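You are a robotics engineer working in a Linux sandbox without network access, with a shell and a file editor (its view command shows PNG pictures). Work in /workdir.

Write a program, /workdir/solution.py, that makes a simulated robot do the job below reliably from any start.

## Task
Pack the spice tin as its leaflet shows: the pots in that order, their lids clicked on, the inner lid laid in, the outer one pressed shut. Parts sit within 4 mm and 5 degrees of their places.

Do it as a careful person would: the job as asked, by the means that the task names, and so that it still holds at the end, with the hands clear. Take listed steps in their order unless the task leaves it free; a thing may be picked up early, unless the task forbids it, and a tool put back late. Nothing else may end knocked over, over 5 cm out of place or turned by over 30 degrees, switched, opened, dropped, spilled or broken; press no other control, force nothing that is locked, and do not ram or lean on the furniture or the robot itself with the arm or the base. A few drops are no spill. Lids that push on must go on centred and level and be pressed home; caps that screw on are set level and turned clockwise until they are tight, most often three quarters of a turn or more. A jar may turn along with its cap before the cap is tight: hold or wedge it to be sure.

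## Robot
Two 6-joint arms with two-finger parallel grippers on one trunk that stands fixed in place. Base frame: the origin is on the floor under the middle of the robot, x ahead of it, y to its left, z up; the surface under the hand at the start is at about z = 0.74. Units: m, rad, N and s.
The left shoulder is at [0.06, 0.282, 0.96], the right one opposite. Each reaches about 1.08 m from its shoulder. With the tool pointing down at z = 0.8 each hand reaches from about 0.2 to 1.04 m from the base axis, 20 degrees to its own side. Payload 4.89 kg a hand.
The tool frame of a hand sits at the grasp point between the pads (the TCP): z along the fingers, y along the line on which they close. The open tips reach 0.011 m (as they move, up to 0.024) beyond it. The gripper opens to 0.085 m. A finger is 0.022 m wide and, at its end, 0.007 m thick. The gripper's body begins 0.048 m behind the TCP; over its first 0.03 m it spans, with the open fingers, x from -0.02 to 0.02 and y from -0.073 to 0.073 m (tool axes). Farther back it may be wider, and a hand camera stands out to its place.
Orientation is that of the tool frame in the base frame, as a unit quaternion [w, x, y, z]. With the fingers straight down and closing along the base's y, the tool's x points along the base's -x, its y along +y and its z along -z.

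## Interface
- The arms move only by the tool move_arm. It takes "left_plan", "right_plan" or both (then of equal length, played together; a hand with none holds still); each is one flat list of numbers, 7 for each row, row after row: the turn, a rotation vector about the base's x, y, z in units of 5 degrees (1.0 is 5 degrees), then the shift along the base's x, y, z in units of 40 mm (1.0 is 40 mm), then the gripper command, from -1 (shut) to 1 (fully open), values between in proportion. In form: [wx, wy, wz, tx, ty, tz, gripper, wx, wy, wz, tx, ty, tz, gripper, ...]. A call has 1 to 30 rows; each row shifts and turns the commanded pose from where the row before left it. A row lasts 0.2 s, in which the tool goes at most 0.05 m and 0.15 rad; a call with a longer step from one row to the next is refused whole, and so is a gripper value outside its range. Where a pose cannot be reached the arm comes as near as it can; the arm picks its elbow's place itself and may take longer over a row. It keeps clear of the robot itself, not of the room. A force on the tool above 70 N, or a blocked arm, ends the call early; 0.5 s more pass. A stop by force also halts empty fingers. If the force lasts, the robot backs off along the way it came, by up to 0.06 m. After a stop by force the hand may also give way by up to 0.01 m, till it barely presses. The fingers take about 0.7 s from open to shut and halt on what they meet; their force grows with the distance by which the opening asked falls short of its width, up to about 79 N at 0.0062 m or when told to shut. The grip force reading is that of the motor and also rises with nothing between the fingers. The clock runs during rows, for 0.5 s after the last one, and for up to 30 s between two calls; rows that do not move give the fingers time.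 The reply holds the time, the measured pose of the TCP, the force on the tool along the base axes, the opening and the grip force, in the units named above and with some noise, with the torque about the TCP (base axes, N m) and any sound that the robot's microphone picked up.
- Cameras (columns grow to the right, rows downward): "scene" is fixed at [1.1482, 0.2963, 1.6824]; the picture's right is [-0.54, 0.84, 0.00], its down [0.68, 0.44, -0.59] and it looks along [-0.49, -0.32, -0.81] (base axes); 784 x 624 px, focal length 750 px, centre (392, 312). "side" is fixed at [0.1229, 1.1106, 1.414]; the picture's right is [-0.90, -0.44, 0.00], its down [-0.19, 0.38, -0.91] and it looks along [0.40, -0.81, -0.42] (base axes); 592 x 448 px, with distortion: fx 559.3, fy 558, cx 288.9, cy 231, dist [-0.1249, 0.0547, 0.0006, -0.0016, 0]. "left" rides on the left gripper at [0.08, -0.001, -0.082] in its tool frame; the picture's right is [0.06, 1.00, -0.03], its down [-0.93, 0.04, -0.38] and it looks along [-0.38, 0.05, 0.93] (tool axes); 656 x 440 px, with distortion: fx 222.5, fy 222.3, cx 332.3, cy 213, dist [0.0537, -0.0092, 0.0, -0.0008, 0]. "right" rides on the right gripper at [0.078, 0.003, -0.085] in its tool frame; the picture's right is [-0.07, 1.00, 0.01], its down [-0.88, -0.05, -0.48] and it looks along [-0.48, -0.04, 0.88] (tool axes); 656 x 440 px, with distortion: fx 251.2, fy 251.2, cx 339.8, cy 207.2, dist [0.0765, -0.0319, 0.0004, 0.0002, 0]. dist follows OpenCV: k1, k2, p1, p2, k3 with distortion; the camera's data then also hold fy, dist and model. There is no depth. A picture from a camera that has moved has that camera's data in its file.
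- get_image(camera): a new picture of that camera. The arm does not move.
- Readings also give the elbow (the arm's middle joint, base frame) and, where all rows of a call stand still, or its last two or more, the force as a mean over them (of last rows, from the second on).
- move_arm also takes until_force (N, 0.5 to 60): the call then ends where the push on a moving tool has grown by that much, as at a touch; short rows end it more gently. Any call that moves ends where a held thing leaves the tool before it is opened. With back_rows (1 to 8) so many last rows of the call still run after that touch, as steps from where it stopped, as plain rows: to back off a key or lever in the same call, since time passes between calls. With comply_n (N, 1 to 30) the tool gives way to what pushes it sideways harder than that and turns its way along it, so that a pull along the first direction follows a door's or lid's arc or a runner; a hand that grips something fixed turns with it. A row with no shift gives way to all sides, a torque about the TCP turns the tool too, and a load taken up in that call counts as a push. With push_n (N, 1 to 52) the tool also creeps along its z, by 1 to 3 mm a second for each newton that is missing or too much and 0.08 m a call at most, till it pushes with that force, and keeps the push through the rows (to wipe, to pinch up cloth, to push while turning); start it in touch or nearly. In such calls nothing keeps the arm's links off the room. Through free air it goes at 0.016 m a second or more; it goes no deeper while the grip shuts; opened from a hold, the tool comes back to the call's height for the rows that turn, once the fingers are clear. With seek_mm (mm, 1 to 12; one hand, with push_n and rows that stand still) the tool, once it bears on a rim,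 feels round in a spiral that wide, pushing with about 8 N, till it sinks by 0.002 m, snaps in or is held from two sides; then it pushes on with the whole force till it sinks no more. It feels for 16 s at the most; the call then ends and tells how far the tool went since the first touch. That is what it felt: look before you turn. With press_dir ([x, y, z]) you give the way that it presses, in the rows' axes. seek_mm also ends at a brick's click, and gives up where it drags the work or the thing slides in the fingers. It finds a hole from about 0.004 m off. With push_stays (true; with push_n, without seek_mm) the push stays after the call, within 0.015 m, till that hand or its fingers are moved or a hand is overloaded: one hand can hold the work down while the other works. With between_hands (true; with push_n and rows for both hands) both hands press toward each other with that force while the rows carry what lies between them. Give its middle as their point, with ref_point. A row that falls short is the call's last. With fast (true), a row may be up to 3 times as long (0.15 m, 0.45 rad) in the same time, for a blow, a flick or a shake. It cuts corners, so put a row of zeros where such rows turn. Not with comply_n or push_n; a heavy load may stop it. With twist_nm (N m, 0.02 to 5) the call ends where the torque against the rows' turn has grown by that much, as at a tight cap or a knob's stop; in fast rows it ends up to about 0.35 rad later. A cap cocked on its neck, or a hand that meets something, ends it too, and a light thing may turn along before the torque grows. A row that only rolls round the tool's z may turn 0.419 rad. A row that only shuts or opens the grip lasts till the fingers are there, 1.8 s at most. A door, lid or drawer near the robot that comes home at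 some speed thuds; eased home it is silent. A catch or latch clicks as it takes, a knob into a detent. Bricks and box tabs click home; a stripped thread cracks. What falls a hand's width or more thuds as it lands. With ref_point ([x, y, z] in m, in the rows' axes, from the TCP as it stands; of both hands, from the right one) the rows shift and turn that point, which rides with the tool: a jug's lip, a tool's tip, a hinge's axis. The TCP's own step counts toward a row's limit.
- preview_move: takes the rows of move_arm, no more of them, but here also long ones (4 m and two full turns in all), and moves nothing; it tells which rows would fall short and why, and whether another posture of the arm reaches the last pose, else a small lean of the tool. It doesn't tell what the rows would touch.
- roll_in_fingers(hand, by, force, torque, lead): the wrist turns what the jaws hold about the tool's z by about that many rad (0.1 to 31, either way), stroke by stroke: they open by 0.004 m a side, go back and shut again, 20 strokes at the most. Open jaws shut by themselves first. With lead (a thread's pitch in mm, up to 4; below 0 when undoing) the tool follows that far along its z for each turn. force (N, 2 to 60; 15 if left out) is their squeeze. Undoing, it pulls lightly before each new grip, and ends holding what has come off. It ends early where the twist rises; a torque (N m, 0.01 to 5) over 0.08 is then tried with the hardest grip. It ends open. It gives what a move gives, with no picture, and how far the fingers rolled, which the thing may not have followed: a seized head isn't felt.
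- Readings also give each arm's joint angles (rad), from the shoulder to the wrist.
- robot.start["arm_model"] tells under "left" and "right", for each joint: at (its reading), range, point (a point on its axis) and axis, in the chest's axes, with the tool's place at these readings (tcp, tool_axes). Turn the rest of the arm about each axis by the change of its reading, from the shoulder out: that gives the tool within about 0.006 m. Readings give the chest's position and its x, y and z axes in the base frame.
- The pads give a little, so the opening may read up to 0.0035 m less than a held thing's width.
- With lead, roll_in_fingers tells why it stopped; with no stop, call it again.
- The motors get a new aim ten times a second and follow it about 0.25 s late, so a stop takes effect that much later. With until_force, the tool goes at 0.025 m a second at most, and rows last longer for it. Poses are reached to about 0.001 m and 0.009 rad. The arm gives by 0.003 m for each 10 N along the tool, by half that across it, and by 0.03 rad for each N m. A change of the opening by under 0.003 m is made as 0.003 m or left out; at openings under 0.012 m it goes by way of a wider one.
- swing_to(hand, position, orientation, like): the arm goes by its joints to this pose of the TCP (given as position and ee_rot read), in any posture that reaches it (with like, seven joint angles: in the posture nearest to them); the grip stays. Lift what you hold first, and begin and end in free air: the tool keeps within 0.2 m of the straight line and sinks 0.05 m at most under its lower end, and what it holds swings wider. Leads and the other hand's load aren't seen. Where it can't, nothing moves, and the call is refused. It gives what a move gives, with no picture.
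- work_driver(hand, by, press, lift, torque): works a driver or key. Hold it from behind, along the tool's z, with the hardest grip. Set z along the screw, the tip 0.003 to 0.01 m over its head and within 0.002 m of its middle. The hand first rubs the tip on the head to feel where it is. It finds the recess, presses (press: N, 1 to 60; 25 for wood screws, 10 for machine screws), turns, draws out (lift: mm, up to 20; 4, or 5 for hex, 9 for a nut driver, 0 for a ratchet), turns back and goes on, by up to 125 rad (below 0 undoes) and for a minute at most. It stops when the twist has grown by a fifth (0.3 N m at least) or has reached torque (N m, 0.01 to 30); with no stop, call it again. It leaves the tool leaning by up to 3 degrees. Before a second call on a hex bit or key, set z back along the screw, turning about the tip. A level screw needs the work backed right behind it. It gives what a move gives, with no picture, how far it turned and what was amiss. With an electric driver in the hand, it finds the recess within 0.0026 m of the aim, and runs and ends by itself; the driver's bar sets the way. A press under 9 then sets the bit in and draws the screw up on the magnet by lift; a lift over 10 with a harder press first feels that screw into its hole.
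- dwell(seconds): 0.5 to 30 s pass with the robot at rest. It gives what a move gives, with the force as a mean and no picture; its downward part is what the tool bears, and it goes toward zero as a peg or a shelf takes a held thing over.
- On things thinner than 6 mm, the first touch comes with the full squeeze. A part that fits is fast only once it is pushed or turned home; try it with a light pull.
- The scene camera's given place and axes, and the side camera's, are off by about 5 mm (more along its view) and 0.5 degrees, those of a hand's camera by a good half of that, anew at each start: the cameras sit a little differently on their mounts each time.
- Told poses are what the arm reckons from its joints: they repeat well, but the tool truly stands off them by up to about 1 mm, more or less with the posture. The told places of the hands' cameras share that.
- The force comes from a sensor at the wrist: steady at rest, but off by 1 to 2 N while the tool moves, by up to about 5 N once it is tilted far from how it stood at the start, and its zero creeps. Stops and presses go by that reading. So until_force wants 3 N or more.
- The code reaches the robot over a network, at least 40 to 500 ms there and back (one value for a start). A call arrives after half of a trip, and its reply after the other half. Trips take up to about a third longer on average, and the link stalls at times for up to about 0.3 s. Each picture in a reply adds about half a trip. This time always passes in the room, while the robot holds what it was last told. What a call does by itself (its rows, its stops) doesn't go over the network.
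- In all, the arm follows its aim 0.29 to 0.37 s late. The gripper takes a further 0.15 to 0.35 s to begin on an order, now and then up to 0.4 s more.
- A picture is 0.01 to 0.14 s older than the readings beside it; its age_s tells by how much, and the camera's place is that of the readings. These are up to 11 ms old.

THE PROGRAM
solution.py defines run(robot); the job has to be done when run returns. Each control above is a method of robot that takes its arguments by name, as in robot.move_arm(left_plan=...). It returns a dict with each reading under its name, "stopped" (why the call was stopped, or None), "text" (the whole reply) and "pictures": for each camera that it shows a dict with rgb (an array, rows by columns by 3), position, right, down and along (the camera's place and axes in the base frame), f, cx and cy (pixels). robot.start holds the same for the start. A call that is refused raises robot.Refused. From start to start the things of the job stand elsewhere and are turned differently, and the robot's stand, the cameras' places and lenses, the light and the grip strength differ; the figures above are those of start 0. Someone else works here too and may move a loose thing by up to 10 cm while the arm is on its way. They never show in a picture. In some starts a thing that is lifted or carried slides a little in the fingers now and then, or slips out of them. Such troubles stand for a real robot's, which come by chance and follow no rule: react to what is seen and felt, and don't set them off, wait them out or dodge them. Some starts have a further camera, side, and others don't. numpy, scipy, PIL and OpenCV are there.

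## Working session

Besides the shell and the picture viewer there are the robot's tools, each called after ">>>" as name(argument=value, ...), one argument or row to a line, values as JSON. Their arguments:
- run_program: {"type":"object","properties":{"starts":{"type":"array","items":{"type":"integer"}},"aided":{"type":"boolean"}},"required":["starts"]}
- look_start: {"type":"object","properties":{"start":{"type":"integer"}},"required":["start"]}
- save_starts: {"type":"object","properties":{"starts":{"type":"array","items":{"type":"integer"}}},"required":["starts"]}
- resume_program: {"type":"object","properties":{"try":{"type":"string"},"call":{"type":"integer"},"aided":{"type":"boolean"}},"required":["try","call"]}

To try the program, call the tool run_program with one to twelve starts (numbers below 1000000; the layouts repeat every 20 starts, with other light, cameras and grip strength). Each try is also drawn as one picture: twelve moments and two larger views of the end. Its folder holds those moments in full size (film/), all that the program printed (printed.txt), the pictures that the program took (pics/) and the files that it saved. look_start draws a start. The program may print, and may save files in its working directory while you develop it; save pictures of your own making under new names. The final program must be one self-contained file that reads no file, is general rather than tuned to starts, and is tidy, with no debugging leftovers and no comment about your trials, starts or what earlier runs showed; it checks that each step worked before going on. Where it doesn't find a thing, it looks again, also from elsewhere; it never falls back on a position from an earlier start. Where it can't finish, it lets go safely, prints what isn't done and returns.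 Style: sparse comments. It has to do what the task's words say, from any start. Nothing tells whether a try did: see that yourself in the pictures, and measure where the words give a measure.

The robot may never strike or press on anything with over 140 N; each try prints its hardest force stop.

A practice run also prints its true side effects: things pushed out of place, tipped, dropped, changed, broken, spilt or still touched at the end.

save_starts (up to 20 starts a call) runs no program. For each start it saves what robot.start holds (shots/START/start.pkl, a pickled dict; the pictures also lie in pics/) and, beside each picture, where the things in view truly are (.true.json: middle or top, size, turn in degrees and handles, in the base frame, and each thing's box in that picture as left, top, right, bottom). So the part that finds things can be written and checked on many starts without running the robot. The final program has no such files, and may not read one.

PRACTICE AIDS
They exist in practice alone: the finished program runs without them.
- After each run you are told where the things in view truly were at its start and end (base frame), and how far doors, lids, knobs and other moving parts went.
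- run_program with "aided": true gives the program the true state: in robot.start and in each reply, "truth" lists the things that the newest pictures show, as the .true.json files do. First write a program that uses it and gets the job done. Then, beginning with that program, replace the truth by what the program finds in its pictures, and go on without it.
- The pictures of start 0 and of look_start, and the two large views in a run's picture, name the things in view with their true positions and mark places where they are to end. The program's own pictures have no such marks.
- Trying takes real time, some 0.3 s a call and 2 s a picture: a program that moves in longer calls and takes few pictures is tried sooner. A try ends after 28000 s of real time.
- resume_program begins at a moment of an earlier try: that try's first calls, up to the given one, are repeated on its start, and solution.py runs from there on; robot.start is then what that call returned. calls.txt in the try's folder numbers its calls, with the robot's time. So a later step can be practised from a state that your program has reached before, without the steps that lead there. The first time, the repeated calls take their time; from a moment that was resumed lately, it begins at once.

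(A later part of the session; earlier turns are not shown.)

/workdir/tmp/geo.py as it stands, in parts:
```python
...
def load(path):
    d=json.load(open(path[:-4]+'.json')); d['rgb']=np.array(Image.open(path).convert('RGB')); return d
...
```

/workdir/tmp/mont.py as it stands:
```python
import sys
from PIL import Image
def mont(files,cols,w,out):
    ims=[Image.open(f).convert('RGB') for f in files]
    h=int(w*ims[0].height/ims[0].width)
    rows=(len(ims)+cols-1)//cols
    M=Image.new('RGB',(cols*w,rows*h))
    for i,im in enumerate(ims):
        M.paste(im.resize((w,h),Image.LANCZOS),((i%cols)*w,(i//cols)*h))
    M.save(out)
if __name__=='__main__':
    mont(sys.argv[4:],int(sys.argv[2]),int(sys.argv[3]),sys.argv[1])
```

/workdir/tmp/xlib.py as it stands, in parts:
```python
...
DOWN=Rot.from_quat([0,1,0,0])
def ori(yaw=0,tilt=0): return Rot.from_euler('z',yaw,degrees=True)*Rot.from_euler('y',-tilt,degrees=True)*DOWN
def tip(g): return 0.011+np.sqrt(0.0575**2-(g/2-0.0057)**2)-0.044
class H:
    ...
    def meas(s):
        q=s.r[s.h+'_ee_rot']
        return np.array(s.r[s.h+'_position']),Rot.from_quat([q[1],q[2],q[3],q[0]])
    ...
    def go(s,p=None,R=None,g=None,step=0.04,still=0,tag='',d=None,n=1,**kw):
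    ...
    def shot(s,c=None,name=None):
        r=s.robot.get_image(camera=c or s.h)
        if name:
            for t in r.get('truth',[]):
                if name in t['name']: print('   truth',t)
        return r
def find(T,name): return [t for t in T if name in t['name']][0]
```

```bash
cd /workdir; D=$(ls -d runs/* | tail -1); echo $D; grep -vE "^(lid|down|off|lift|over|lower|up|release|right|chest|left|back)" $D/printed.txt | sed "s/'size': [^]]*\],//; s/stopped in row//; s/ rot \[[^]]*\]//; s/ M \[[^]]*\]//; s/the force on the tool changed.*//; s/'hardest press.*far': 2//" | cut -c1-200
```

```text
runs/007_start0
 t 153.4 p [ 0.4498 -0.3002  1.0496] err mm [-0.2 -0.2 -0.4] F [-0.2, -2.0, -0.4] gap 0.0851 0.0 {'stops so far': 1}
grip t 160.0 p [0.555  0.2374 0.783 ] err mm [ 0.  -0.6  0.2] F [0.2, 0.1, 1.1] gap 0.0129 78.8 {'stops so far': 1}
touch t 168.5 p [0.7902 0.0327 0.816 ] err mm [ 0.2 -0.3 11. ] F [0.7, 0.1, 0.7] gap 0.0129 78.4 {'stopped': " 12 (left hand): 
pull t 170.3 p [0.7901 0.0325 0.8219] err mm [-0.1 -0.2 -0.1] F [0.1, -0.8, -0.3] gap 0.0129 78.8 {'stops so far': 1}
{'name': 'red chilli pot', 'centre': [0.79, 0.034, 0.77],  'yaw': 46.0, 'tilt': 0, 'foot_top_z': [0.753, 0.787]}
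press t 173.9 p [0.7906 0.0323 0.816 ] err mm [ 0.4 -0.4  4.3] F [-0.5, -0.1, 8.1] gap 0.0129 78.8 {'stops so far': 1}
pull t 175.7 p [0.7898 0.0332 0.8222] err mm [-0.4  0.5  0.2] F [0.2, -0.6, -0.7] gap 0.0129 79.1 {'stops so far': 1}
{'name': 'red chilli pot', 'centre': [0.79, 0.034, 0.77],  'yaw': 46.0, 'tilt': 0, 'foot_top_z': [0.753, 0.787]}
press t 179.5 p [0.7911 0.0328 0.8156] err mm [0.9 0.1 8.2] F [-1.6, 0.6, 16.6] gap 0.0129 78.7 {'stops so far': 1}
pull t 181.6 p [0.7903 0.0333 0.8219] err mm [ 0.1  0.6 -0.1] F [0.5, -1.0, -0.2] gap 0.0129 78.4 {'stops so far': 1}
{'name': 'red chilli pot', 'centre': [0.79, 0.034, 0.77],  'yaw': 46.0, 'tilt': 0, 'foot_top_z': [0.753, 0.787]}
press t 185.5 p [0.7913 0.0327 0.8155] err mm [ 1.1  0.  12.5] F [-0.5, 0.8, 22.9] gap 0.0129 78.8 {'stops so far': 1}
pull t 187.8 p [0.7898 0.0328 0.822 ] err mm [-0.4  0.1  0. ] F [0.6, -0.6, -1.0] gap 0.0129 78.2 {'stops so far': 1}
{'name': 'red chilli pot', 'centre': [0.79, 0.034, 0.77],  'yaw': 46.0, 'tilt': 0, 'foot_top_z': [0.753, 0.787]}
press t 192.0 p [0.7912 0.0325 0.8154] err mm [ 1.  -0.2 16.7] F [-3.2, 1.1, 31.0] gap 0.0129 78.3 {'stops so far': 1}
pull t 194.2 p [0.7903 0.033  0.8212] err mm [ 0.1  0.3 -0.8] F [-0.2, -0.4, -0.6] gap 0.0129 78.6 {'stops so far': 1}
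{'name': 'red chilli pot', 'centre': [0.79, 0.034, 0.77],  'yaw': 46.0, 'tilt': 0, 'foot_top_z': [0.753, 0.787]}
press t 198.6 p [0.7916 0.0323 0.8152] err mm [ 1.4 -0.4 21.9] F [-4.5, 1.6, 39.9] gap 0.0129 79.0 {'stops so far': 1}
pull t 201.0 p [0.7903 0.0334 0.8212] err mm [ 0.1  0.7 -0.8] F [1.4, -0.8, -0.9] gap 0.0129 78.9 {'stops so far': 1}
{'name': 'red chilli pot', 'centre': [0.79, 0.034, 0.77],  'yaw': 46.0, 'tilt': 0, 'foot_top_z': [0.753, 0.787]}
press t 205.8 p [0.7921 0.0318 0.8141] err mm [ 1.9 -0.9 26.2] F [-5.0, 2.5, 49.6] gap 0.0129 78.6 {'heard': 'snap', 'stops so far': 1}
pull t 208.4 p [0.7901 0.0327 0.8214] err mm [-0.1  0.  -0.6] F [0.4, -0.7, -1.0] gap 0.0129 78.7 {'stops so far': 1}
{'name': 'red chilli pot', 'centre': [0.79, 0.034, 0.777],  'yaw': 46.0, 'tilt': 0, 'foot_top_z': [0.76, 0.794]}
{'name': 'clear pot lid', 'centre': [0.79, 0.034, 0.791],  'yaw': 150.0, 'tilt': 0, 'foot_top_z': [0.781, 0.801]}
grip t 220.8 p [0.5527 0.3012 0.7823] err mm [-0.3  0.2 -0.5] F [1.4, -0.6, 0.7] gap 0.0129 79.0 {'stops so far': 1}
touch t 230.0 p [0.7381 0.0319 0.8153] err mm [ 0.1 -0.1 10.3] F [1.5, -0.2, 0.6] gap 0.0129 78.7 {'stopped': " 13 (left hand): 
pull t 231.8 p [0.7379 0.0318 0.8206] err mm [-0.2 -0.1 -0.7] F [0.6, 0.0, -0.3] gap 0.0129 78.5 {'stops so far': 1}
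{'name': 'white salt pot', 'centre': [0.739, 0.032, 0.77],  'yaw': 76.0, 'tilt': 0, 'foot_top_z': [0.753, 0.787]}
press t 235.4 p [0.7383 0.0315 0.815 ] err mm [ 0.2 -0.4  4. ] F [0.1, -0.5, 7.0] gap 0.0129 78.9 {'stops so far': 1}
pull t 237.2 p [0.7377 0.0322 0.8214] err mm [-0.4  0.3  0.1] F [0.8, 0.3, -0.6] gap 0.0129 78.7 {'stops so far': 1}
{'name': 'white salt pot', 'centre': [0.739, 0.033, 0.77],  'yaw': 76.0, 'tilt': 0, 'foot_top_z': [0.753, 0.787]}
press t 241.0 p [0.7388 0.0315 0.8149] err mm [ 0.7 -0.4  8.2] F [-0.4, 0.3, 14.2] gap 0.0129 78.8 {'stops so far': 1}
pull t 243.0 p [0.7379 0.0325 0.8208] err mm [-0.2  0.6 -0.5] F [0.3, -0.7, -0.9] gap 0.0129 78.7 {'stops so far': 1}
{'name': 'white salt pot', 'centre': [0.739, 0.033, 0.77],  'yaw': 76.0, 'tilt': 0, 'foot_top_z': [0.753, 0.787]}
press t 247.0 p [0.7392 0.0314 0.8147] err mm [ 1.1 -0.5 12.4] F [-1.4, 0.6, 22.0] gap 0.0129 79.1 {'stops so far': 1}
pull t 249.2 p [0.7383 0.0323 0.8211] err mm [ 0.2  0.4 -0.2] F [1.1, -1.0, -0.2] gap 0.0129 78.7 {'stops so far': 1}
{'name': 'white salt pot', 'centre': [0.739, 0.033, 0.77],  'yaw': 76.0, 'tilt': 0, 'foot_top_z': [0.753, 0.787]}
press t 253.4 p [0.7392 0.0313 0.8136] err mm [ 1.1 -0.6 15.6] F [-2.1, 0.5, 29.7] gap 0.0129 78.7 {'heard': 'snap', 'stops so far': 1}
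pull t 255.6 p [0.7375 0.032  0.8212] err mm [-0.6  0.1 -0.1] F [-0.1, -0.4, -1.1] gap 0.0129 78.4 {'stops so far': 1}
{'name': 'white salt pot', 'centre': [0.739, 0.033, 0.777],  'yaw': 75.0, 'tilt': 0, 'foot_top_z': [0.76, 0.794]}
{'name': 'clear pot lid', 'centre': [0.792, 0.033, 0.791],  'yaw': 151.0, 'tilt': 0, 'foot_top_z': [0.781, 0.801]}
{'name': 'clear pot lid', 'centre': [0.739, 0.033, 0.791],  'yaw': -48.0, 'tilt': 0, 'foot_top_z': [0.781, 0.801]}
```

```bash
cd /workdir; cat tmp/xlib.py - > solution.py <<'E'
def run(robot):
    L=H(robot,'left');R=H(robot,'right')
    z0=0.7493; tin=np.array([0.737,0.034])
    R.go([0.40,-0.285,1.05],DOWN)
    L.go([0.725,0.325,0.87],DOWN,g=0.04,tag='lid')
    L.go([0.725,0.325,0.82],tag='lid')
    c=find(L.shot()['truth'],'inner')['centre']; print(c)
    L.go([c[0],c[1],0.82],tag='lid')
    L.go([c[0],c[1],z0+0.010+tip(0.04)],step=0.02,tag='down')
    L.go(d=[0,0,-0.012],step=0.002,until_force=3,tag='touch plate')
    L.go(d=[0,0,0.003],tag='off')
    L.go(g=0.0,still=2,tag='grip')
    L.go([c[0],c[1],0.87],step=0.02,tag='lift')
    L.go([tin[0]+0.05,tin[1],0.87],tag='over');L.shot()
    L.go([tin[0],tin[1],0.855],tag='over')
    L.go(d=[0,0,-0.04],step=0.002,until_force=3,tag='touch');L.shot(name='inner')
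    L.go(g=0.03,still=2,tag='release')
    L.go([tin[0]+0.05,tin[1],0.89],tag='up');L.shot(name='inner')
    L.go([0.45,0.35,1.05])
    c=[0.788,-0.248]
    for yaw in (90,0):
        R.go([c[0],c[1],0.84],ori(yaw),g=0.045,tag='lid')
        R.go([c[0],c[1],0.80],tag='down')
        R.go(d=[0,0,-0.025],step=0.002,until_force=3,tag='touch plate')
        R.go(d=[0,0,0.004],tag='off')
        R.go(g=0.0,still=2,tag='grip')
        if yaw: R.go(g=0.045,still=2,tag='release')
    R.go([c[0],c[1],0.89],step=0.02,tag='lift')
    R.go([tin[0]+0.05,tin[1],0.89],tag='over');R.shot()
    R.go([tin[0],tin[1],0.87],tag='over')
    L.go([tin[0],tin[1]+0.17,0.83],ori(-90,45),g=0.085,tag='viewer');L.shot()
    R.go(d=[0,0,-0.035],step=0.002,until_force=3,tag='touch');L.shot()
    n=0
    for k in range(12):
        r=R.go(d=[0,0,-0.003],still=2,tag='press'); n+=1
        if r.get('heard') or r['right_contact_force'][2]>58: break
    L.shot()
    R.go(d=[0,0,0.003*n+0.004],still=3,tag='pull');L.shot(name='tin')
    R.go(d=[0,0,-0.005],still=3,tag='back')
    R.go(g=0.045,still=2,tag='release')
    R.go(d=[0,0,0.05],tag='up')
    R.go(d=[0.05,0,0.0],tag='up');R.shot()
E
```

```text
(no output)
```

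>>> resume_program(
  try="runs/005_start0",
  call=86,
  aided=true,
)

```text
start 0: the program ran to its end; ended at 233 s after 51 calls; force stops 0; side effects: none; picture: runs/008_start0/film.png
truly, at the start (base frame, m): round steel spice tin middle [0.737, 0.034, 0.783], turned 80.0 degrees; orange lentil pot middle [0.58, 0.061, 0.766], turned 93.0 degrees; red chilli pot middle [0.589, -0.101, 0.766], turned 93.0 degrees; brown cumin pot middle [0.729, -0.122, 0.766], turned 93.0 degrees; green cardamom pot middle [0.546, -0.046, 0.766], turned -140.0 degrees; black mustard pot middle [0.562, 0.144, 0.766], turned 76.0 degrees; yellow turmeric pot middle [0.809, 0.166, 0.766], turned -51.0 degrees; white salt pot middle [0.723, 0.195, 0.766], turned 137.0 degrees; clear inner lid middle [0.725, 0.325, 0.757], turned -1.0 degrees; clear pot lid middle [0.806, -0.118, 0.759], turned 1.0 degrees; clear pot lid middle [0.555, 0.238, 0.759], turned 150.0 degrees; clear pot lid middle [0.607, -0.187, 0.759], turned 18.0 degrees; clear pot lid middle [0.553, 0.301, 0.759], turned -48.0 degrees; clear pot lid middle [0.578, -0.273, 0.759], turned 1.0 degrees; clear pot lid middle [0.544, 0.363, 0.759], turned -101.0 degrees; clear pot lid middle [0.611, -0.355, 0.759], turned -169.0 degrees
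truly, at the end (base frame, m): round steel spice tin middle [0.737, 0.034, 0.783], turned 80.0 degrees; orange lentil pot middle [0.762, 0.081, 0.77], turned 154.0 degrees; red chilli pot middle [0.79, 0.033, 0.77], turned 47.0 degrees; brown cumin pot middle [0.764, -0.012, 0.77], turned 33.0 degrees; green cardamom pot middle [0.711, -0.012, 0.77], turned -79.0 degrees; black mustard pot middle [0.683, 0.033, 0.77], turned 75.0 degrees; yellow turmeric pot middle [0.709, 0.081, 0.77], turned -170.0 degrees; white salt pot middle [0.737, 0.035, 0.77], turned 76.0 degrees; clear inner lid middle [0.738, 0.034, 0.81], turned -1.0 degrees; clear pot lid middle [0.806, -0.118, 0.759], turned 1.0 degrees; clear pot lid middle [0.555, 0.238, 0.759], turned 150.0 degrees; clear pot lid middle [0.607, -0.187, 0.759], turned 18.0 degrees; clear pot lid middle [0.553, 0.301, 0.759], turned -48.0 degrees; clear pot lid middle [0.578, -0.273, 0.759], turned 1.0 degrees; clear pot lid middle [0.544, 0.363, 0.759], turned -101.0 degrees; clear pot lid middle [0.611, -0.355, 0.759], turned -169.0 degrees
-0.2, -0.9, -1.3] M [0.12, -0.05, -0.02] gap 0.0233 79.2 {'stops so far': 1}
over t 209.9 p [0.7365 0.0342 0.869 ] err mm [-0.5  0.2 -1. ] rot [0. 0. 0.] F [0.6, -0.4, -1.1] M [0.07, 0.07, 0.0] gap 0.0233 78.6 {'stops so far': 1}
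viewer t 213.4 p [0.7372 0.204  0.8305] err mm [ 0.2 -0.   0.5] rot [0.03 0.11 0.04] F [-0.9, -0.3, 2.0] M [0.2, -0.08, 0.05] gap 0.0851 0.1 {'stops so far': 1}
touch t 217.0 p [0.7371 0.034  0.8499] err mm [ 0.1  0.  14.9] rot [0. 0. 0.] F [-0.2, -0.5, -0.3] M [0.09, -0.06, 0.0] gap 0.0233 79.0 {'stopped': "stopped in row 12 (right hand): the force on the tool changed by as much as was asked; the commanded pose now lies on the row's line, as far along as the too
press t 218.7 p [0.7373 0.0341 0.8498] err mm [0.2 0.1 2.9] rot [ 0.11  0.   -0.  ] F [-0.5, -0.7, 4.9] M [0.06, 0.04, 0.0] gap 0.0233 78.7 {'stops so far': 1}
press t 220.2 p [0.7374 0.0344 0.8496] err mm [0.3 0.4 5.7] rot [ 0.11  0.   -0.  ] F [-1.5, -1.2, 11.0] M [0.03, 0.07, -0.01] gap 0.0233 78.7 {'stops so far': 1}
press t 221.6 p [0.7373 0.0344 0.8495] err mm [0.2 0.4 8.6] rot [ 0.11 -0.23 -0.  ] F [-0.6, -0.6, 16.1] M [0.01, 0.1, 0.0] gap 0.0233 78.9 {'stops so far': 1}
press t 223.0 p [0.7374 0.0344 0.8495] err mm [ 0.3  0.4 11.6] rot [ 0.11 -0.23 -0.  ] F [-1.6, -1.1, 19.4] M [0.0, 0.08, 0.0] gap 0.0233 78.7 {'stops so far': 1}
press t 224.4 p [0.7372 0.0342 0.8488] err mm [ 0.1  0.2 13.9] rot [ 0.11 -0.34 -0.  ] F [-4.3, -2.3, 23.9] M [-0.04, 0.11, -0.01] gap 0.0233 79.2 {'heard': 'snap', 'stops so far': 1}
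pull t 226.4 p [0.7364 0.0339 0.8511] err mm [-0.7 -0.1 -2.8] rot [0.   0.11 0.  ] F [0.8, -1.1, -9.4] M [0.15, 0.09, 0.0] gap 0.0233 78.6 {'stops so far': 1}
   truth {'name': 'round steel spice tin', 'centre': [0.736, 0.034, 0.786], 'size': [0.172, 0.172, 0.068], 'yaw': 80.0, 'tilt': 0, 'foot_top_z': [0.751, 0.82]}
back t 228.4 p [0.7367 0.034  0.8487] err mm [-0.4  0.  -0.2] rot [ 0.11  0.   -0.  ] F [-0.6, 0.2, -1.8] M [-0.03, -0.03, 0.01] gap 0.0233 78.9 {'stops so far': 1}
release t 230.4 p [0.7367 0.034  0.8487] err mm [-0.4  0.  -0.2] rot [ 0.11  0.   -0.  ] F [0.0, 0.0, -0.1] M [0.0, -0.01, 0.0] gap 0.0448 0.0 {'stops so far': 1}
up t 231.6 p [0.7368 0.034  0.8989] err mm [-0.3  0.   0. ] rot [ 0.11  0.   -0.  ] F [-0.2, -0.5, -1.3] M [0.07, -0.03, -0.02] gap 0.0448 0.1 {'stops so far': 1}
up t 232.8 p [0.7865 0.0338 0.8988] err mm [-0.6 -0.2 -0.1] rot [ 0.11  0.11 -0.  ] F [-0.3, -0.7, -1.3] M [0.1, -0.05, -0.01] gap 0.0448 0.1 {'stops so far': 1}
```

```bash
cd /workdir; D=$(ls -d runs/* | tail -1); echo $D; grep -vE "^(lid|down|off|up|release|right|chest|left|back|viewer)" $D/printed.txt | sed "s/'size': [^]]*\],//; s/stopped in row//; s/ rot \[[^]]*\]//; s/ M \[[^]]*\]//; s/the force on the tool changed.*//; s/'stops so far': 1//" | cut -c1-150; python3 tmp/mont.py tmp/m1.png 3 600 $(ls $D/pics/*.png | grep -v 000_ | tail -9)
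```

```text
runs/008_start0
 t 153.4 p [ 0.3994 -0.2849  1.0495] err mm [-0.6  0.1 -0.5] F [-0.3, -1.3, -0.4] gap 0.0851 0.0 {}
[0.725, 0.325, 0.757]
touch plate t 161.6 p [0.7246 0.3248 0.7748] err mm [-0.4 -0.2  4.8] F [1.2, -0.6, 0.5] gap 0.0403 0.0 {'stopped': " 6 (left hand): 
grip t 164.6 p [0.7246 0.3248 0.7781] err mm [0.  0.  0.3] F [-0.2, -0.9, -1.0] gap 0.0192 78.6 {}
lift t 166.4 p [0.7252 0.3252 0.8701] err mm [0.2 0.2 0.1] F [0.3, -1.1, -0.4] gap 0.0192 78.9 {}
over t 169.0 p [0.7872 0.0336 0.8695] err mm [ 0.2 -0.4 -0.5] F [-0.1, -0.4, -0.5] gap 0.0192 78.5 {}
over t 170.6 p [0.7375 0.0337 0.8551] err mm [ 0.5 -0.3  0.1] F [0.7, -1.0, -0.1] gap 0.0192 78.8 {}
touch t 173.0 p [0.7379 0.0335 0.8434] err mm [ 0.9 -0.5 28.4] F [0.6, -0.1, -0.5] gap 0.0192 79.0 {'stopped': " 8 (left hand): 
   truth {'name': 'clear inner lid', 'centre': [0.739, 0.034, 0.822],  'yaw': -1.0, 'tilt': 0, 'foot_top_z': [0.815, 0.83]}
   truth {'name': 'clear inner lid', 'centre': [0.738, 0.034, 0.81],  'yaw': -1.0, 'tilt': 0, 'foot_top_z': [0.802, 0.817]}
 t 180.2 p [0.4503 0.3504 1.0498] err mm [ 0.3  0.4 -0.2] F [0.8, -0.8, 0.2] gap 0.03 0.1 {}
touch plate t 187.0 p [ 0.7876 -0.2483  0.7861] err mm [-0.4 -0.3 11.1] F [0.8, -0.3, -0.8] gap 0.0451 0.6 {'stopped': " 9 (right hand): 
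grip t 190.2 p [ 0.7874 -0.2484  0.7904] err mm [-0.2 -0.1  0.3] F [0.3, -1.0, -0.5] gap 0.0233 78.5 {}
touch plate t 199.3 p [ 0.7878 -0.2484  0.7861] err mm [-0.2 -0.4 11.1] F [0.0, -0.2, 0.8] gap 0.0448 0.1 {'stopped': " 10 (right hand): 
grip t 202.5 p [ 0.7877 -0.2484  0.7902] err mm [-0.1  0.   0.1] F [-0.1, -0.1, -0.9] gap 0.0233 78.5 {}
lift t 204.3 p [ 0.7873 -0.2484  0.8898] err mm [-0.7 -0.4 -0.2] F [-0.3, -0.8, -1.8] gap 0.0233 78.8 {}
over t 207.6 p [0.7872 0.0328 0.8898] err mm [ 0.2 -1.2 -0.2] F [-0.2, -0.9, -1.3] gap 0.0233 79.2 {}
over t 209.9 p [0.7365 0.0342 0.869 ] err mm [-0.5  0.2 -1. ] F [0.6, -0.4, -1.1] gap 0.0233 78.6 {}
touch t 217.0 p [0.7371 0.034  0.8499] err mm [ 0.1  0.  14.9] F [-0.2, -0.5, -0.3] gap 0.0233 79.0 {'stopped': " 12 (right hand): 
press t 218.7 p [0.7373 0.0341 0.8498] err mm [0.2 0.1 2.9] F [-0.5, -0.7, 4.9] gap 0.0233 78.7 {}
press t 220.2 p [0.7374 0.0344 0.8496] err mm [0.3 0.4 5.7] F [-1.5, -1.2, 11.0] gap 0.0233 78.7 {}
press t 221.6 p [0.7373 0.0344 0.8495] err mm [0.2 0.4 8.6] F [-0.6, -0.6, 16.1] gap 0.0233 78.9 {}
press t 223.0 p [0.7374 0.0344 0.8495] err mm [ 0.3  0.4 11.6] F [-1.6, -1.1, 19.4] gap 0.0233 78.7 {}
press t 224.4 p [0.7372 0.0342 0.8488] err mm [ 0.1  0.2 13.9] F [-4.3, -2.3, 23.9] gap 0.0233 79.2 {'heard': 'snap', }
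pull t 226.4 p [0.7364 0.0339 0.8511] err mm [-0.7 -0.1 -2.8] F [0.8, -1.1, -9.4] gap 0.0233 78.6 {}
   truth {'name': 'round steel spice tin', 'centre': [0.736, 0.034, 0.786],  'yaw': 80.0, 'tilt': 0, 'foot_top_z': [0.751, 0.82]}
```

View /workdir/tmp/m1.png

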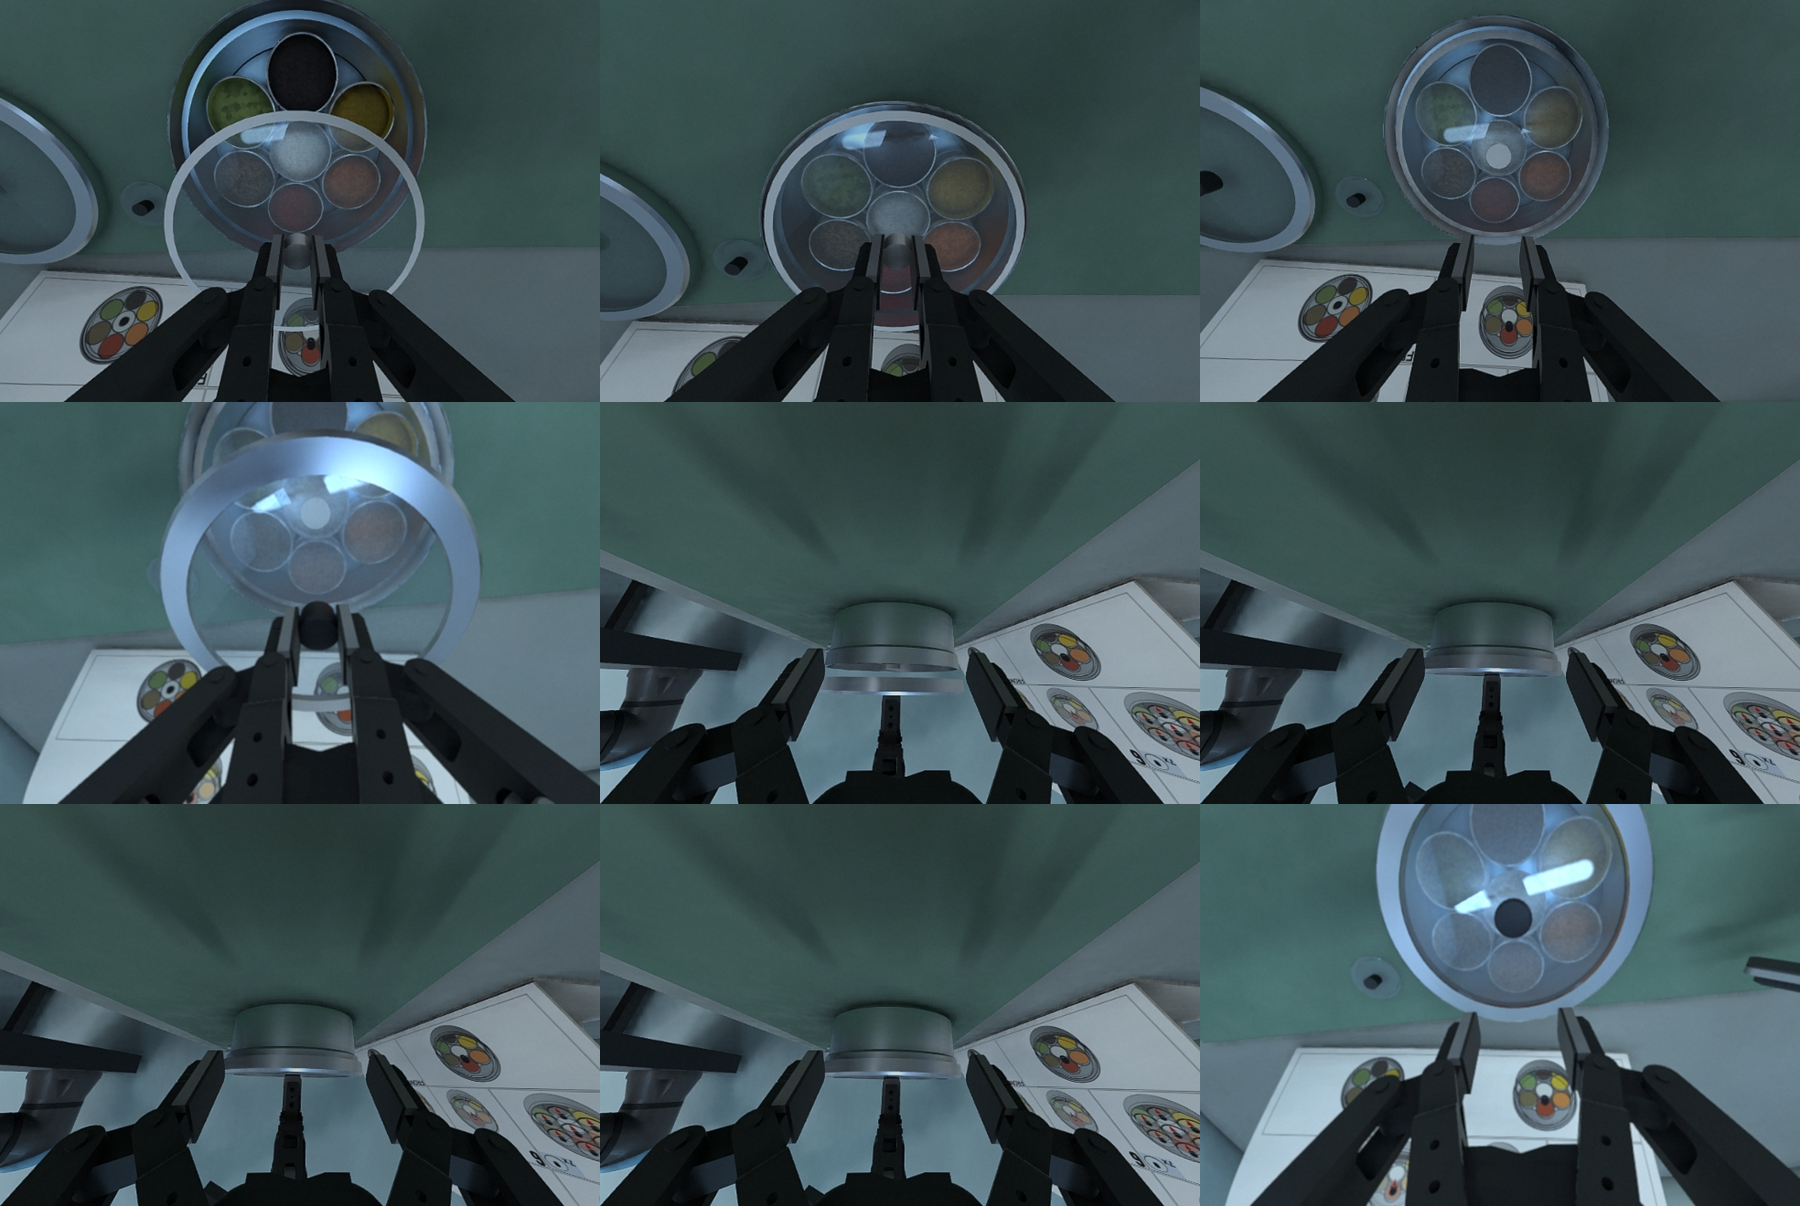

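```bash
cd /workdir; cat tmp/xlib.py - > solution.py <<'E'
import pickle
H.show=lambda s,tag='': print(tag,s.r['stopped']) if s.r['stopped'] else None
def run(robot):
    L=H(robot,'left');R=H(robot,'right')
    T=robot.start['truth']; log=[]
    tin=np.array(find(T,'tin')['centre']); z0=find(T,'tin')['foot_top_z'][0]
    def shot(h,tag):
        r=h.shot(); p=dict(r['pictures'][h.h]); p.pop('rgb')
        log.append(dict(tag=tag,hand=h.h,pic=p,truth=r['truth'],read={k:v for k,v in h.r.items() if k.startswith(h.h)}))
    def reach(h,p): return np.hypot(p[0]-0.06,p[1]-(0.42 if h is L else -0.42))
    for x in (0.56,0.78):
        L.go([x,0.24,1.05],DOWN,still=1);R.go([x,-0.24,1.05],DOWN,still=1)
        shot(L,'survey');shot(R,'survey')
    L.go([0.40,0.285,1.05])
    R.go([min(tin[0]+0.1,0.92),tin[1]-0.1,1.02],ori(0,32),still=1);shot(R,'leaflet')
    for h,sg in ((R,-1),(L,1)):
        c=[tin[0]-0.1,tin[1]+sg*0.14,z0+0.14]
        h.go([c[0],c[1],1.0],DOWN)
        for yaw in (-100,0,100):
            h.go(c,ori(yaw),still=1);shot(h,'calib')
        h.go(c,DOWN,g=0.07)
        ok=[t for t in T if sg*(t['centre'][1]-tin[1])>0 and reach(h,t['centre'])<0.82 and t['centre'][1]>tin[1]-0.33]
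        pots=sorted([t for t in ok if t['name'].endswith('pot')],key=lambda t:t['foot_top_z'][0]-0.001*('white' in t['name'] or 'black' in t['name']))[:3]
        for t in pots+[t for t in ok if 'pot lid' in t['name']][:2]+[t for t in ok if 'inner' in t['name']]:
            c=t['centre']
            h.go([c[0]+0.06,c[1],z0+0.115],still=1);shot(h,'A '+str(c))
            h.go([c[0],c[1],z0+0.10],still=1);shot(h,'B '+str(c))
        if sg>0:
            tgt=h.p.copy()
            for k in range(6):
                e=tgt-h.meas()[0]; print('settle',np.round(e*1e3,1)); h.go(d=e,still=1)
        h.go(d=[0,0,0.1]); h.go([0.40,sg*0.285,1.05],g=0.085)
    pickle.dump(log,open('log.pkl','wb'))
E
```

```text
(no output)
```

>>> run_program(
  starts=[2,3,5,6,10,13],
  aided=true,
)

```text
start 2: the program ran to its end; ended at 100 s after 81 calls; force stops 0; side effects: none; picture: runs/009_start2/film.png
truly, at the start (base frame, m): round steel spice tin middle [0.697, -0.14, 0.791], turned 89.0 degrees; yellow turmeric pot middle [0.524, -0.07, 0.773], turned 133.0 degrees; green cardamom pot middle [0.466, 0.027, 0.769], turned -102.0 degrees; black mustard pot middle [0.501, -0.239, 0.773], turned 86.0 degrees; red chilli pot middle [0.652, 0.024, 0.773], turned -142.0 degrees; brown cumin pot middle [0.741, 0.03, 0.773], turned 51.0 degrees; orange lentil pot middle [0.629, -0.281, 0.773], turned 9.0 degrees; white salt pot middle [0.447, -0.147, 0.763], turned 177.0 degrees; clear inner lid middle [0.695, 0.18, 0.764], turned 1.0 degrees; clear pot lid middle [0.737, -0.272, 0.766], turned 98.0 degrees; clear pot lid middle [0.542, 0.123, 0.766], turned -147.0 degrees; clear pot lid middle [0.523, -0.304, 0.766], turned 102.0 degrees; clear pot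 lid middle [0.547, 0.189, 0.766], turned -59.0 degrees; clear pot lid middle [0.506, -0.387, 0.766], turned -144.0 degrees; clear pot lid middle [0.525, 0.29, 0.766], turned 53.0 degrees; clear pot lid middle [0.49, -0.462, 0.766], turned 115.0 degrees
truly, at the end (base frame, m): round steel spice tin middle [0.697, -0.14, 0.791], turned 89.0 degrees; yellow turmeric pot middle [0.524, -0.07, 0.773], turned 133.0 degrees; green cardamom pot middle [0.466, 0.027, 0.769], turned -102.0 degrees; black mustard pot middle [0.501, -0.239, 0.773], turned 86.0 degrees; red chilli pot middle [0.652, 0.024, 0.773], turned -142.0 degrees; brown cumin pot middle [0.741, 0.03, 0.773], turned 51.0 degrees; orange lentil pot middle [0.629, -0.281, 0.773], turned 9.0 degrees; white salt pot middle [0.447, -0.147, 0.763], turned 177.0 degrees; clear inner lid middle [0.695, 0.18, 0.764], turned 1.0 degrees; clear pot lid middle [0.737, -0.272, 0.766], turned 98.0 degrees; clear pot lid middle [0.542, 0.123, 0.766], turned -147.0 degrees; clear pot lid middle [0.523, -0.304, 0.766], turned 102.0 degrees; clear pot lid middle [0.547, 0.189, 0.766], turned -59.0 degrees; clear pot lid middle [0.506, -0.387, 0.766], turned -144.0 degrees; clear pot lid middle [0.525, 0.29, 0.766], turned 53.0 degrees; clear pot lid middle [0.49, -0.462, 0.766], turned 115.0 degrees
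settle [-0.4 -0.6  0.2]
settle [0.2 0.5 0.3]
settle [-0.5 -0.1 -0.4]
settle [-0.4 -0.1 -0.3]
settle [0.4 0.7 0.6]
settle [ 0.4 -0.7 -0.4]

start 3: the program ran to its end; ended at 98 s after 81 calls; force stops 0; side effects: none; picture: runs/009_start3/film.png
truly, at the start (base frame, m): round steel spice tin middle [0.724, -0.083, 0.785], turned 86.0 degrees; green cardamom pot middle [0.667, 0.043, 0.767], turned 46.0 degrees; brown cumin pot middle [0.591, -0.196, 0.767], turned -161.0 degrees; black mustard pot middle [0.693, -0.232, 0.767], turned 72.0 degrees; yellow turmeric pot middle [0.542, 0.025, 0.767], turned 151.0 degrees; red chilli pot middle [0.756, 0.073, 0.767], turned -14.0 degrees; orange lentil pot middle [0.532, -0.042, 0.767], turned -12.0 degrees; white salt pot middle [0.489, -0.155, 0.764], turned 95.0 degrees; clear inner lid middle [0.727, 0.197, 0.758], turned 147.0 degrees; clear pot lid middle [0.783, -0.241, 0.76], turned 166.0 degrees; clear pot lid middle [0.555, 0.12, 0.76], turned -68.0 degrees; clear pot lid middle [0.564, -0.286, 0.76], turned 122.0 degrees; clear pot lid middle [0.535, 0.201, 0.76], turned 106.0 degrees; clear pot lid middle [0.535, -0.37, 0.76], turned -114.0 degrees; clear pot lid middle [0.532, 0.273, 0.76], turned 104.0 degrees; clear pot lid middle [0.519, -0.466, 0.76], turned -10.0 degrees
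truly, at the end (base frame, m): round steel spice tin middle [0.724, -0.083, 0.785], turned 86.0 degrees; green cardamom pot middle [0.628, 0.078, 0.767], turned 47.0 degrees; brown cumin pot middle [0.591, -0.196, 0.767], turned -161.0 degrees; black mustard pot middle [0.693, -0.232, 0.767], turned 72.0 degrees; yellow turmeric pot middle [0.542, 0.025, 0.767], turned 151.0 degrees; red chilli pot middle [0.756, 0.073, 0.767], turned -14.0 degrees; orange lentil pot middle [0.532, -0.042, 0.767], turned -12.0 degrees; white salt pot middle [0.489, -0.155, 0.764], turned 95.0 degrees; clear inner lid middle [0.727, 0.197, 0.758], turned 147.0 degrees; clear pot lid middle [0.783, -0.241, 0.76], turned 166.0 degrees; clear pot lid middle [0.555, 0.12, 0.76], turned -68.0 degrees; clear pot lid middle [0.564, -0.286, 0.76], turned 122.0 degrees; clear pot lid middle [0.535, 0.201, 0.76], turned 106.0 degrees; clear pot lid middle [0.535, -0.37, 0.76], turned -114.0 degrees; clear pot lid middle [0.532, 0.273, 0.76], turned 104.0 degrees; clear pot lid middle [0.519, -0.466, 0.76], turned -10.0 degrees
settle [-0.3 -0.2  1.9]
settle [-0.3 -0.2 -0.7]
settle [-0.3 -0.2 -0.6]
settle [0.3 0.4 0.3]
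settle [-0.1 -0.4  0.4]
settle [0.4 0.5 0.2]

start 5: the program ran to its end; ended at 98 s after 81 calls; force stops 0; side effects: none; picture: runs/009_start5/film.png
truly, at the start (base frame, m): round steel spice tin middle [0.681, -0.03, 0.779], turned 102.0 degrees; brown cumin pot middle [0.649, 0.116, 0.759], turned 59.0 degrees; yellow turmeric pot middle [0.517, -0.071, 0.759], turned -122.0 degrees; orange lentil pot middle [0.653, -0.188, 0.759], turned 41.0 degrees; red chilli pot middle [0.732, 0.107, 0.759], turned -28.0 degrees; black mustard pot middle [0.5, -0.143, 0.759], turned 148.0 degrees; green cardamom pot middle [0.544, 0.094, 0.759], turned 70.0 degrees; white salt pot middle [0.54, 0.014, 0.759], turned -168.0 degrees; clear inner lid middle [0.702, 0.252, 0.748], turned 100.0 degrees; clear pot lid middle [0.728, -0.178, 0.751], turned -172.0 degrees; clear pot lid middle [0.525, 0.172, 0.751], turned -2.0 degrees; clear pot lid middle [0.517, -0.212, 0.751], turned 67.0 degrees; clear pot lid middle [0.531, 0.255, 0.751], turned -93.0 degrees; clear pot lid middle [0.489, -0.322, 0.751], turned -177.0 degrees; clear pot lid middle [0.553, 0.324, 0.751], turned 87.0 degrees; clear pot lid middle [0.488, -0.396, 0.751], turned -72.0 degrees
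truly, at the end (base frame, m): round steel spice tin middle [0.681, -0.03, 0.779], turned 102.0 degrees; brown cumin pot middle [0.649, 0.116, 0.759], turned 59.0 degrees; yellow turmeric pot middle [0.517, -0.071, 0.759], turned -122.0 degrees; orange lentil pot middle [0.653, -0.188, 0.759], turned 41.0 degrees; red chilli pot middle [0.732, 0.107, 0.759], turned -28.0 degrees; black mustard pot middle [0.5, -0.143, 0.759], turned 148.0 degrees; green cardamom pot middle [0.544, 0.094, 0.759], turned 70.0 degrees; white salt pot middle [0.54, 0.014, 0.759], turned -168.0 degrees; clear inner lid middle [0.702, 0.252, 0.748], turned 100.0 degrees; clear pot lid middle [0.728, -0.178, 0.751], turned -172.0 degrees; clear pot lid middle [0.525, 0.172, 0.751], turned -2.0 degrees; clear pot lid middle [0.517, -0.212, 0.751], turned 67.0 degrees; clear pot lid middle [0.531, 0.255, 0.751], turned -93.0 degrees; clear pot lid middle [0.489, -0.322, 0.751], turned -177.0 degrees; clear pot lid middle [0.553, 0.324, 0.751], turned 87.0 degrees; clear pot lid middle [0.488, -0.396, 0.751], turned -72.0 degrees
settle [-1.   0.  -0.7]
settle [0.7 0.3 0.3]
settle [ 0.2 -0.7  0. ]
settle [-0.4  0.7 -0.3]
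settle [ 0.  -0.6 -0.4]
settle [0.6 0.4 0.8]

start 6: the program ran to its end; ended at 103 s after 81 calls; force stops 0; side effects: none; picture: runs/009_start6/film.png
truly, at the start (base frame, m): round steel spice tin middle [0.771, -0.034, 0.776], turned 91.0 degrees; yellow turmeric pot middle [0.935, 0.158, 0.749], turned 95.0 degrees; red chilli pot middle [0.626, 0.084, 0.759], turned 58.0 degrees; brown cumin pot middle [0.599, -0.065, 0.759], turned -60.0 degrees; black mustard pot middle [0.602, 0.008, 0.759], turned -169.0 degrees; orange lentil pot middle [0.759, 0.113, 0.759], turned -83.0 degrees; green cardamom pot middle [0.747, -0.183, 0.759], turned -175.0 degrees; white salt pot middle [0.615, -0.128, 0.759], turned 44.0 degrees; clear inner lid middle [0.775, 0.275, 0.749], turned 18.0 degrees; clear pot lid middle [0.829, -0.192, 0.752], turned -86.0 degrees; clear pot lid middle [0.637, 0.165, 0.752], turned -115.0 degrees; clear pot lid middle [0.589, -0.215, 0.752], turned -119.0 degrees; clear pot lid middle [0.62, 0.273, 0.752], turned -62.0 degrees; clear pot lid middle [0.615, -0.286, 0.752], turned 12.0 degrees; clear pot lid middle [0.626, 0.351, 0.752], turned 57.0 degrees; clear pot lid middle [0.578, -0.385, 0.752], turned -132.0 degrees
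truly, at the end (base frame, m): round steel spice tin middle [0.771, -0.034, 0.776], turned 91.0 degrees; yellow turmeric pot middle [0.935, 0.158, 0.749], turned 95.0 degrees; red chilli pot middle [0.626, 0.084, 0.759], turned 58.0 degrees; brown cumin pot middle [0.599, -0.065, 0.759], turned -60.0 degrees; black mustard pot middle [0.602, 0.008, 0.759], turned -169.0 degrees; orange lentil pot middle [0.759, 0.113, 0.759], turned -83.0 degrees; green cardamom pot middle [0.747, -0.183, 0.759], turned -175.0 degrees; white salt pot middle [0.615, -0.128, 0.759], turned 44.0 degrees; clear inner lid middle [0.775, 0.275, 0.749], turned 18.0 degrees; clear pot lid middle [0.829, -0.192, 0.752], turned -86.0 degrees; clear pot lid middle [0.637, 0.165, 0.752], turned -115.0 degrees; clear pot lid middle [0.589, -0.215, 0.752], turned -119.0 degrees; clear pot lid middle [0.62, 0.273, 0.752], turned -62.0 degrees; clear pot lid middle [0.615, -0.286, 0.752], turned 12.0 degrees; clear pot lid middle [0.626, 0.351, 0.752], turned 57.0 degrees; clear pot lid middle [0.578, -0.385, 0.752], turned -132.0 degrees
settle [0.1 0.6 0.2]
settle [0.  0.7 0.4]
settle [ 0.4 -0.3  0.2]
settle [ 0.4 -0.3  0.3]
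settle [-0.5 -0.6 -0.8]
settle [-0.2  0.9  0.4]

start 10: the program ran to its end; ended at 107 s after 69 calls; force stops 0; side effects: none; picture: runs/009_start10/film.png
truly, at the start (base frame, m): round steel spice tin middle [0.857, 0.074, 0.794], turned 88.0 degrees; black mustard pot middle [0.777, 0.206, 0.775], turned -158.0 degrees; red chilli pot middle [0.665, 0.074, 0.775], turned 37.0 degrees; orange lentil pot middle [0.71, -0.084, 0.775], turned 86.0 degrees; green cardamom pot middle [0.699, 0.005, 0.775], turned -63.0 degrees; yellow turmeric pot middle [0.679, 0.148, 0.775], turned -16.0 degrees; brown cumin pot middle [0.83, -0.126, 0.775], turned -173.0 degrees; white salt pot middle [0.862, 0.234, 0.775], turned 0.0 degrees; clear inner lid middle [0.823, 0.383, 0.766], turned 116.0 degrees; clear pot lid middle [0.927, -0.11, 0.768], turned 120.0 degrees; clear pot lid middle [0.634, 0.24, 0.768], turned 116.0 degrees; clear pot lid middle [0.683, -0.159, 0.768], turned -76.0 degrees; clear pot lid middle [0.653, 0.311, 0.768], turned -57.0 degrees; clear pot lid middle [0.725, -0.256, 0.768], turned -155.0 degrees; clear pot lid middle [0.647, 0.398, 0.768], turned 27.0 degrees; clear pot lid middle [0.712, -0.342, 0.768], turned -149.0 degrees
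truly, at the end (base frame, m): round steel spice tin middle [0.857, 0.074, 0.794], turned 88.0 degrees; black mustard pot middle [0.777, 0.206, 0.775], turned -158.0 degrees; red chilli pot middle [0.665, 0.074, 0.775], turned 37.0 degrees; orange lentil pot middle [0.71, -0.084, 0.775], turned 86.0 degrees; green cardamom pot middle [0.699, 0.005, 0.775], turned -63.0 degrees; yellow turmeric pot middle [0.679, 0.148, 0.775], turned -16.0 degrees; brown cumin pot middle [0.83, -0.126, 0.775], turned -173.0 degrees; white salt pot middle [0.862, 0.234, 0.775], turned 0.0 degrees; clear inner lid middle [0.823, 0.383, 0.766], turned 116.0 degrees; clear pot lid middle [0.927, -0.11, 0.768], turned 120.0 degrees; clear pot lid middle [0.634, 0.24, 0.768], turned 116.0 degrees; clear pot lid middle [0.683, -0.159, 0.768], turned -76.0 degrees; clear pot lid middle [0.653, 0.311, 0.768], turned -57.0 degrees; clear pot lid middle [0.725, -0.256, 0.768], turned -155.0 degrees; clear pot lid middle [0.647, 0.398, 0.768], turned 27.0 degrees; clear pot lid middle [0.712, -0.342, 0.768], turned -149.0 degrees
settle [-0.9 -0.5 -0.7]
settle [0.2 0.3 0.9]
settle [ 0.4  0.4 -0.5]
settle [-0.8 -0.3 -0.6]
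settle [0.3 0.4 0.5]
settle [ 0.  -0.4  0.3]

start 13: the program ran to its end; ended at 104 s after 81 calls; force stops 0; side effects: none; picture: runs/009_start13/film.png
truly, at the start (base frame, m): round steel spice tin middle [0.824, -0.018, 0.794], turned 102.0 degrees; green cardamom pot middle [0.591, 0.081, 0.771], turned -83.0 degrees; brown cumin pot middle [0.767, 0.14, 0.775], turned 160.0 degrees; black mustard pot middle [0.626, 0.008, 0.775], turned -128.0 degrees; yellow turmeric pot middle [0.873, 0.146, 0.775], turned 8.0 degrees; red chilli pot middle [0.658, -0.167, 0.775], turned 92.0 degrees; orange lentil pot middle [0.646, -0.079, 0.775], turned 129.0 degrees; white salt pot middle [0.78, -0.202, 0.775], turned -22.0 degrees; clear inner lid middle [0.798, 0.285, 0.765], turned -75.0 degrees; clear pot lid middle [0.862, -0.169, 0.767], turned -112.0 degrees; clear pot lid middle [0.657, 0.154, 0.767], turned -79.0 degrees; clear pot lid middle [0.643, -0.263, 0.767], turned -95.0 degrees; clear pot lid middle [0.657, 0.242, 0.767], turned 41.0 degrees; clear pot lid middle [0.675, -0.325, 0.767], turned -117.0 degrees; clear pot lid middle [0.632, 0.323, 0.767], turned -17.0 degrees; clear pot lid middle [0.651, -0.412, 0.767], turned -6.0 degrees
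truly, at the end (base frame, m): round steel spice tin middle [0.824, -0.018, 0.794], turned 102.0 degrees; green cardamom pot middle [0.591, 0.081, 0.771], turned -83.0 degrees; brown cumin pot middle [0.767, 0.14, 0.775], turned 160.0 degrees; black mustard pot middle [0.626, 0.008, 0.775], turned -128.0 degrees; yellow turmeric pot middle [0.873, 0.146, 0.775], turned 8.0 degrees; red chilli pot middle [0.658, -0.167, 0.775], turned 92.0 degrees; orange lentil pot middle [0.646, -0.079, 0.775], turned 129.0 degrees; white salt pot middle [0.78, -0.202, 0.775], turned -22.0 degrees; clear inner lid middle [0.798, 0.285, 0.765], turned -75.0 degrees; clear pot lid middle [0.862, -0.169, 0.767], turned -112.0 degrees; clear pot lid middle [0.657, 0.154, 0.767], turned -79.0 degrees; clear pot lid middle [0.643, -0.263, 0.767], turned -95.0 degrees; clear pot lid middle [0.657, 0.242, 0.767], turned 41.0 degrees; clear pot lid middle [0.675, -0.325, 0.767], turned -117.0 degrees; clear pot lid middle [0.632, 0.323, 0.767], turned -17.0 degrees; clear pot lid middle [0.651, -0.412, 0.767], turned -6.0 degrees
settle [ 0.  -0.8 -0.3]
settle [ 0.  -0.8 -0.2]
settle [-0.1  0.7 -0.4]
settle [0.  0.7 0.6]
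settle [-0.2 -0.9 -0.4]
settle [0.7 0.  0.4]
```

```bash
cd /workdir; ls runs; ls runs/009*
```

```text
002_start1
003_start0
004_start0
005_start0
006_start0
007_start0
008_start0
009_start10
009_start13
009_start2
009_start3
009_start5
009_start6
runs/009_start10:
calls.txt
film
film.png
log.pkl
pics
printed.txt
solution.py

runs/009_start13:
calls.txt
film
film.png
log.pkl
pics
printed.txt
solution.py

runs/009_start2:
calls.txt
film
film.png
log.pkl
pics
printed.txt
solution.py

runs/009_start3:
calls.txt
film
film.png
log.pkl
pics
printed.txt
solution.py

runs/009_start5:
calls.txt
film
film.png
log.pkl
pics
printed.txt
solution.py

runs/009_start6:
calls.txt
film
film.png
log.pkl
pics
printed.txt
solution.py
```

```bash
cd /workdir; cat > tmp/data.py <<'E'
import pickle,glob,numpy as np
from PIL import Image
def getlog(d):
    log=pickle.load(open(d+'/log.pkl','rb'))
    fs=[f for f in sorted(glob.glob(d+'/pics/*.png')) if '/000_' not in f]
    assert len(fs)==len(log),(len(fs),len(log))
    for f,l in zip(fs,log): l['pic']['rgb']=np.array(Image.open(f).convert('RGB')); l['file']=f
    return log
E
python3 - <<'E'
import sys; sys.path.insert(0,'/workdir/tmp')
from data import *
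ims=[]
for s in (2,3,5,6,10,13):
    log=getlog(f'runs/009_start{s}')
    ims.append([l['pic']['rgb'][::-1,::-1][130:] for l in log if l['tag']=='leaflet'][0])
M=np.vstack([np.hstack(ims[:2]),np.hstack(ims[2:4]),np.hstack(ims[4:])])
Image.fromarray(M).resize((1968,1395),Image.LANCZOS).save('tmp/a.png')
E
```

```text
(no output)
```

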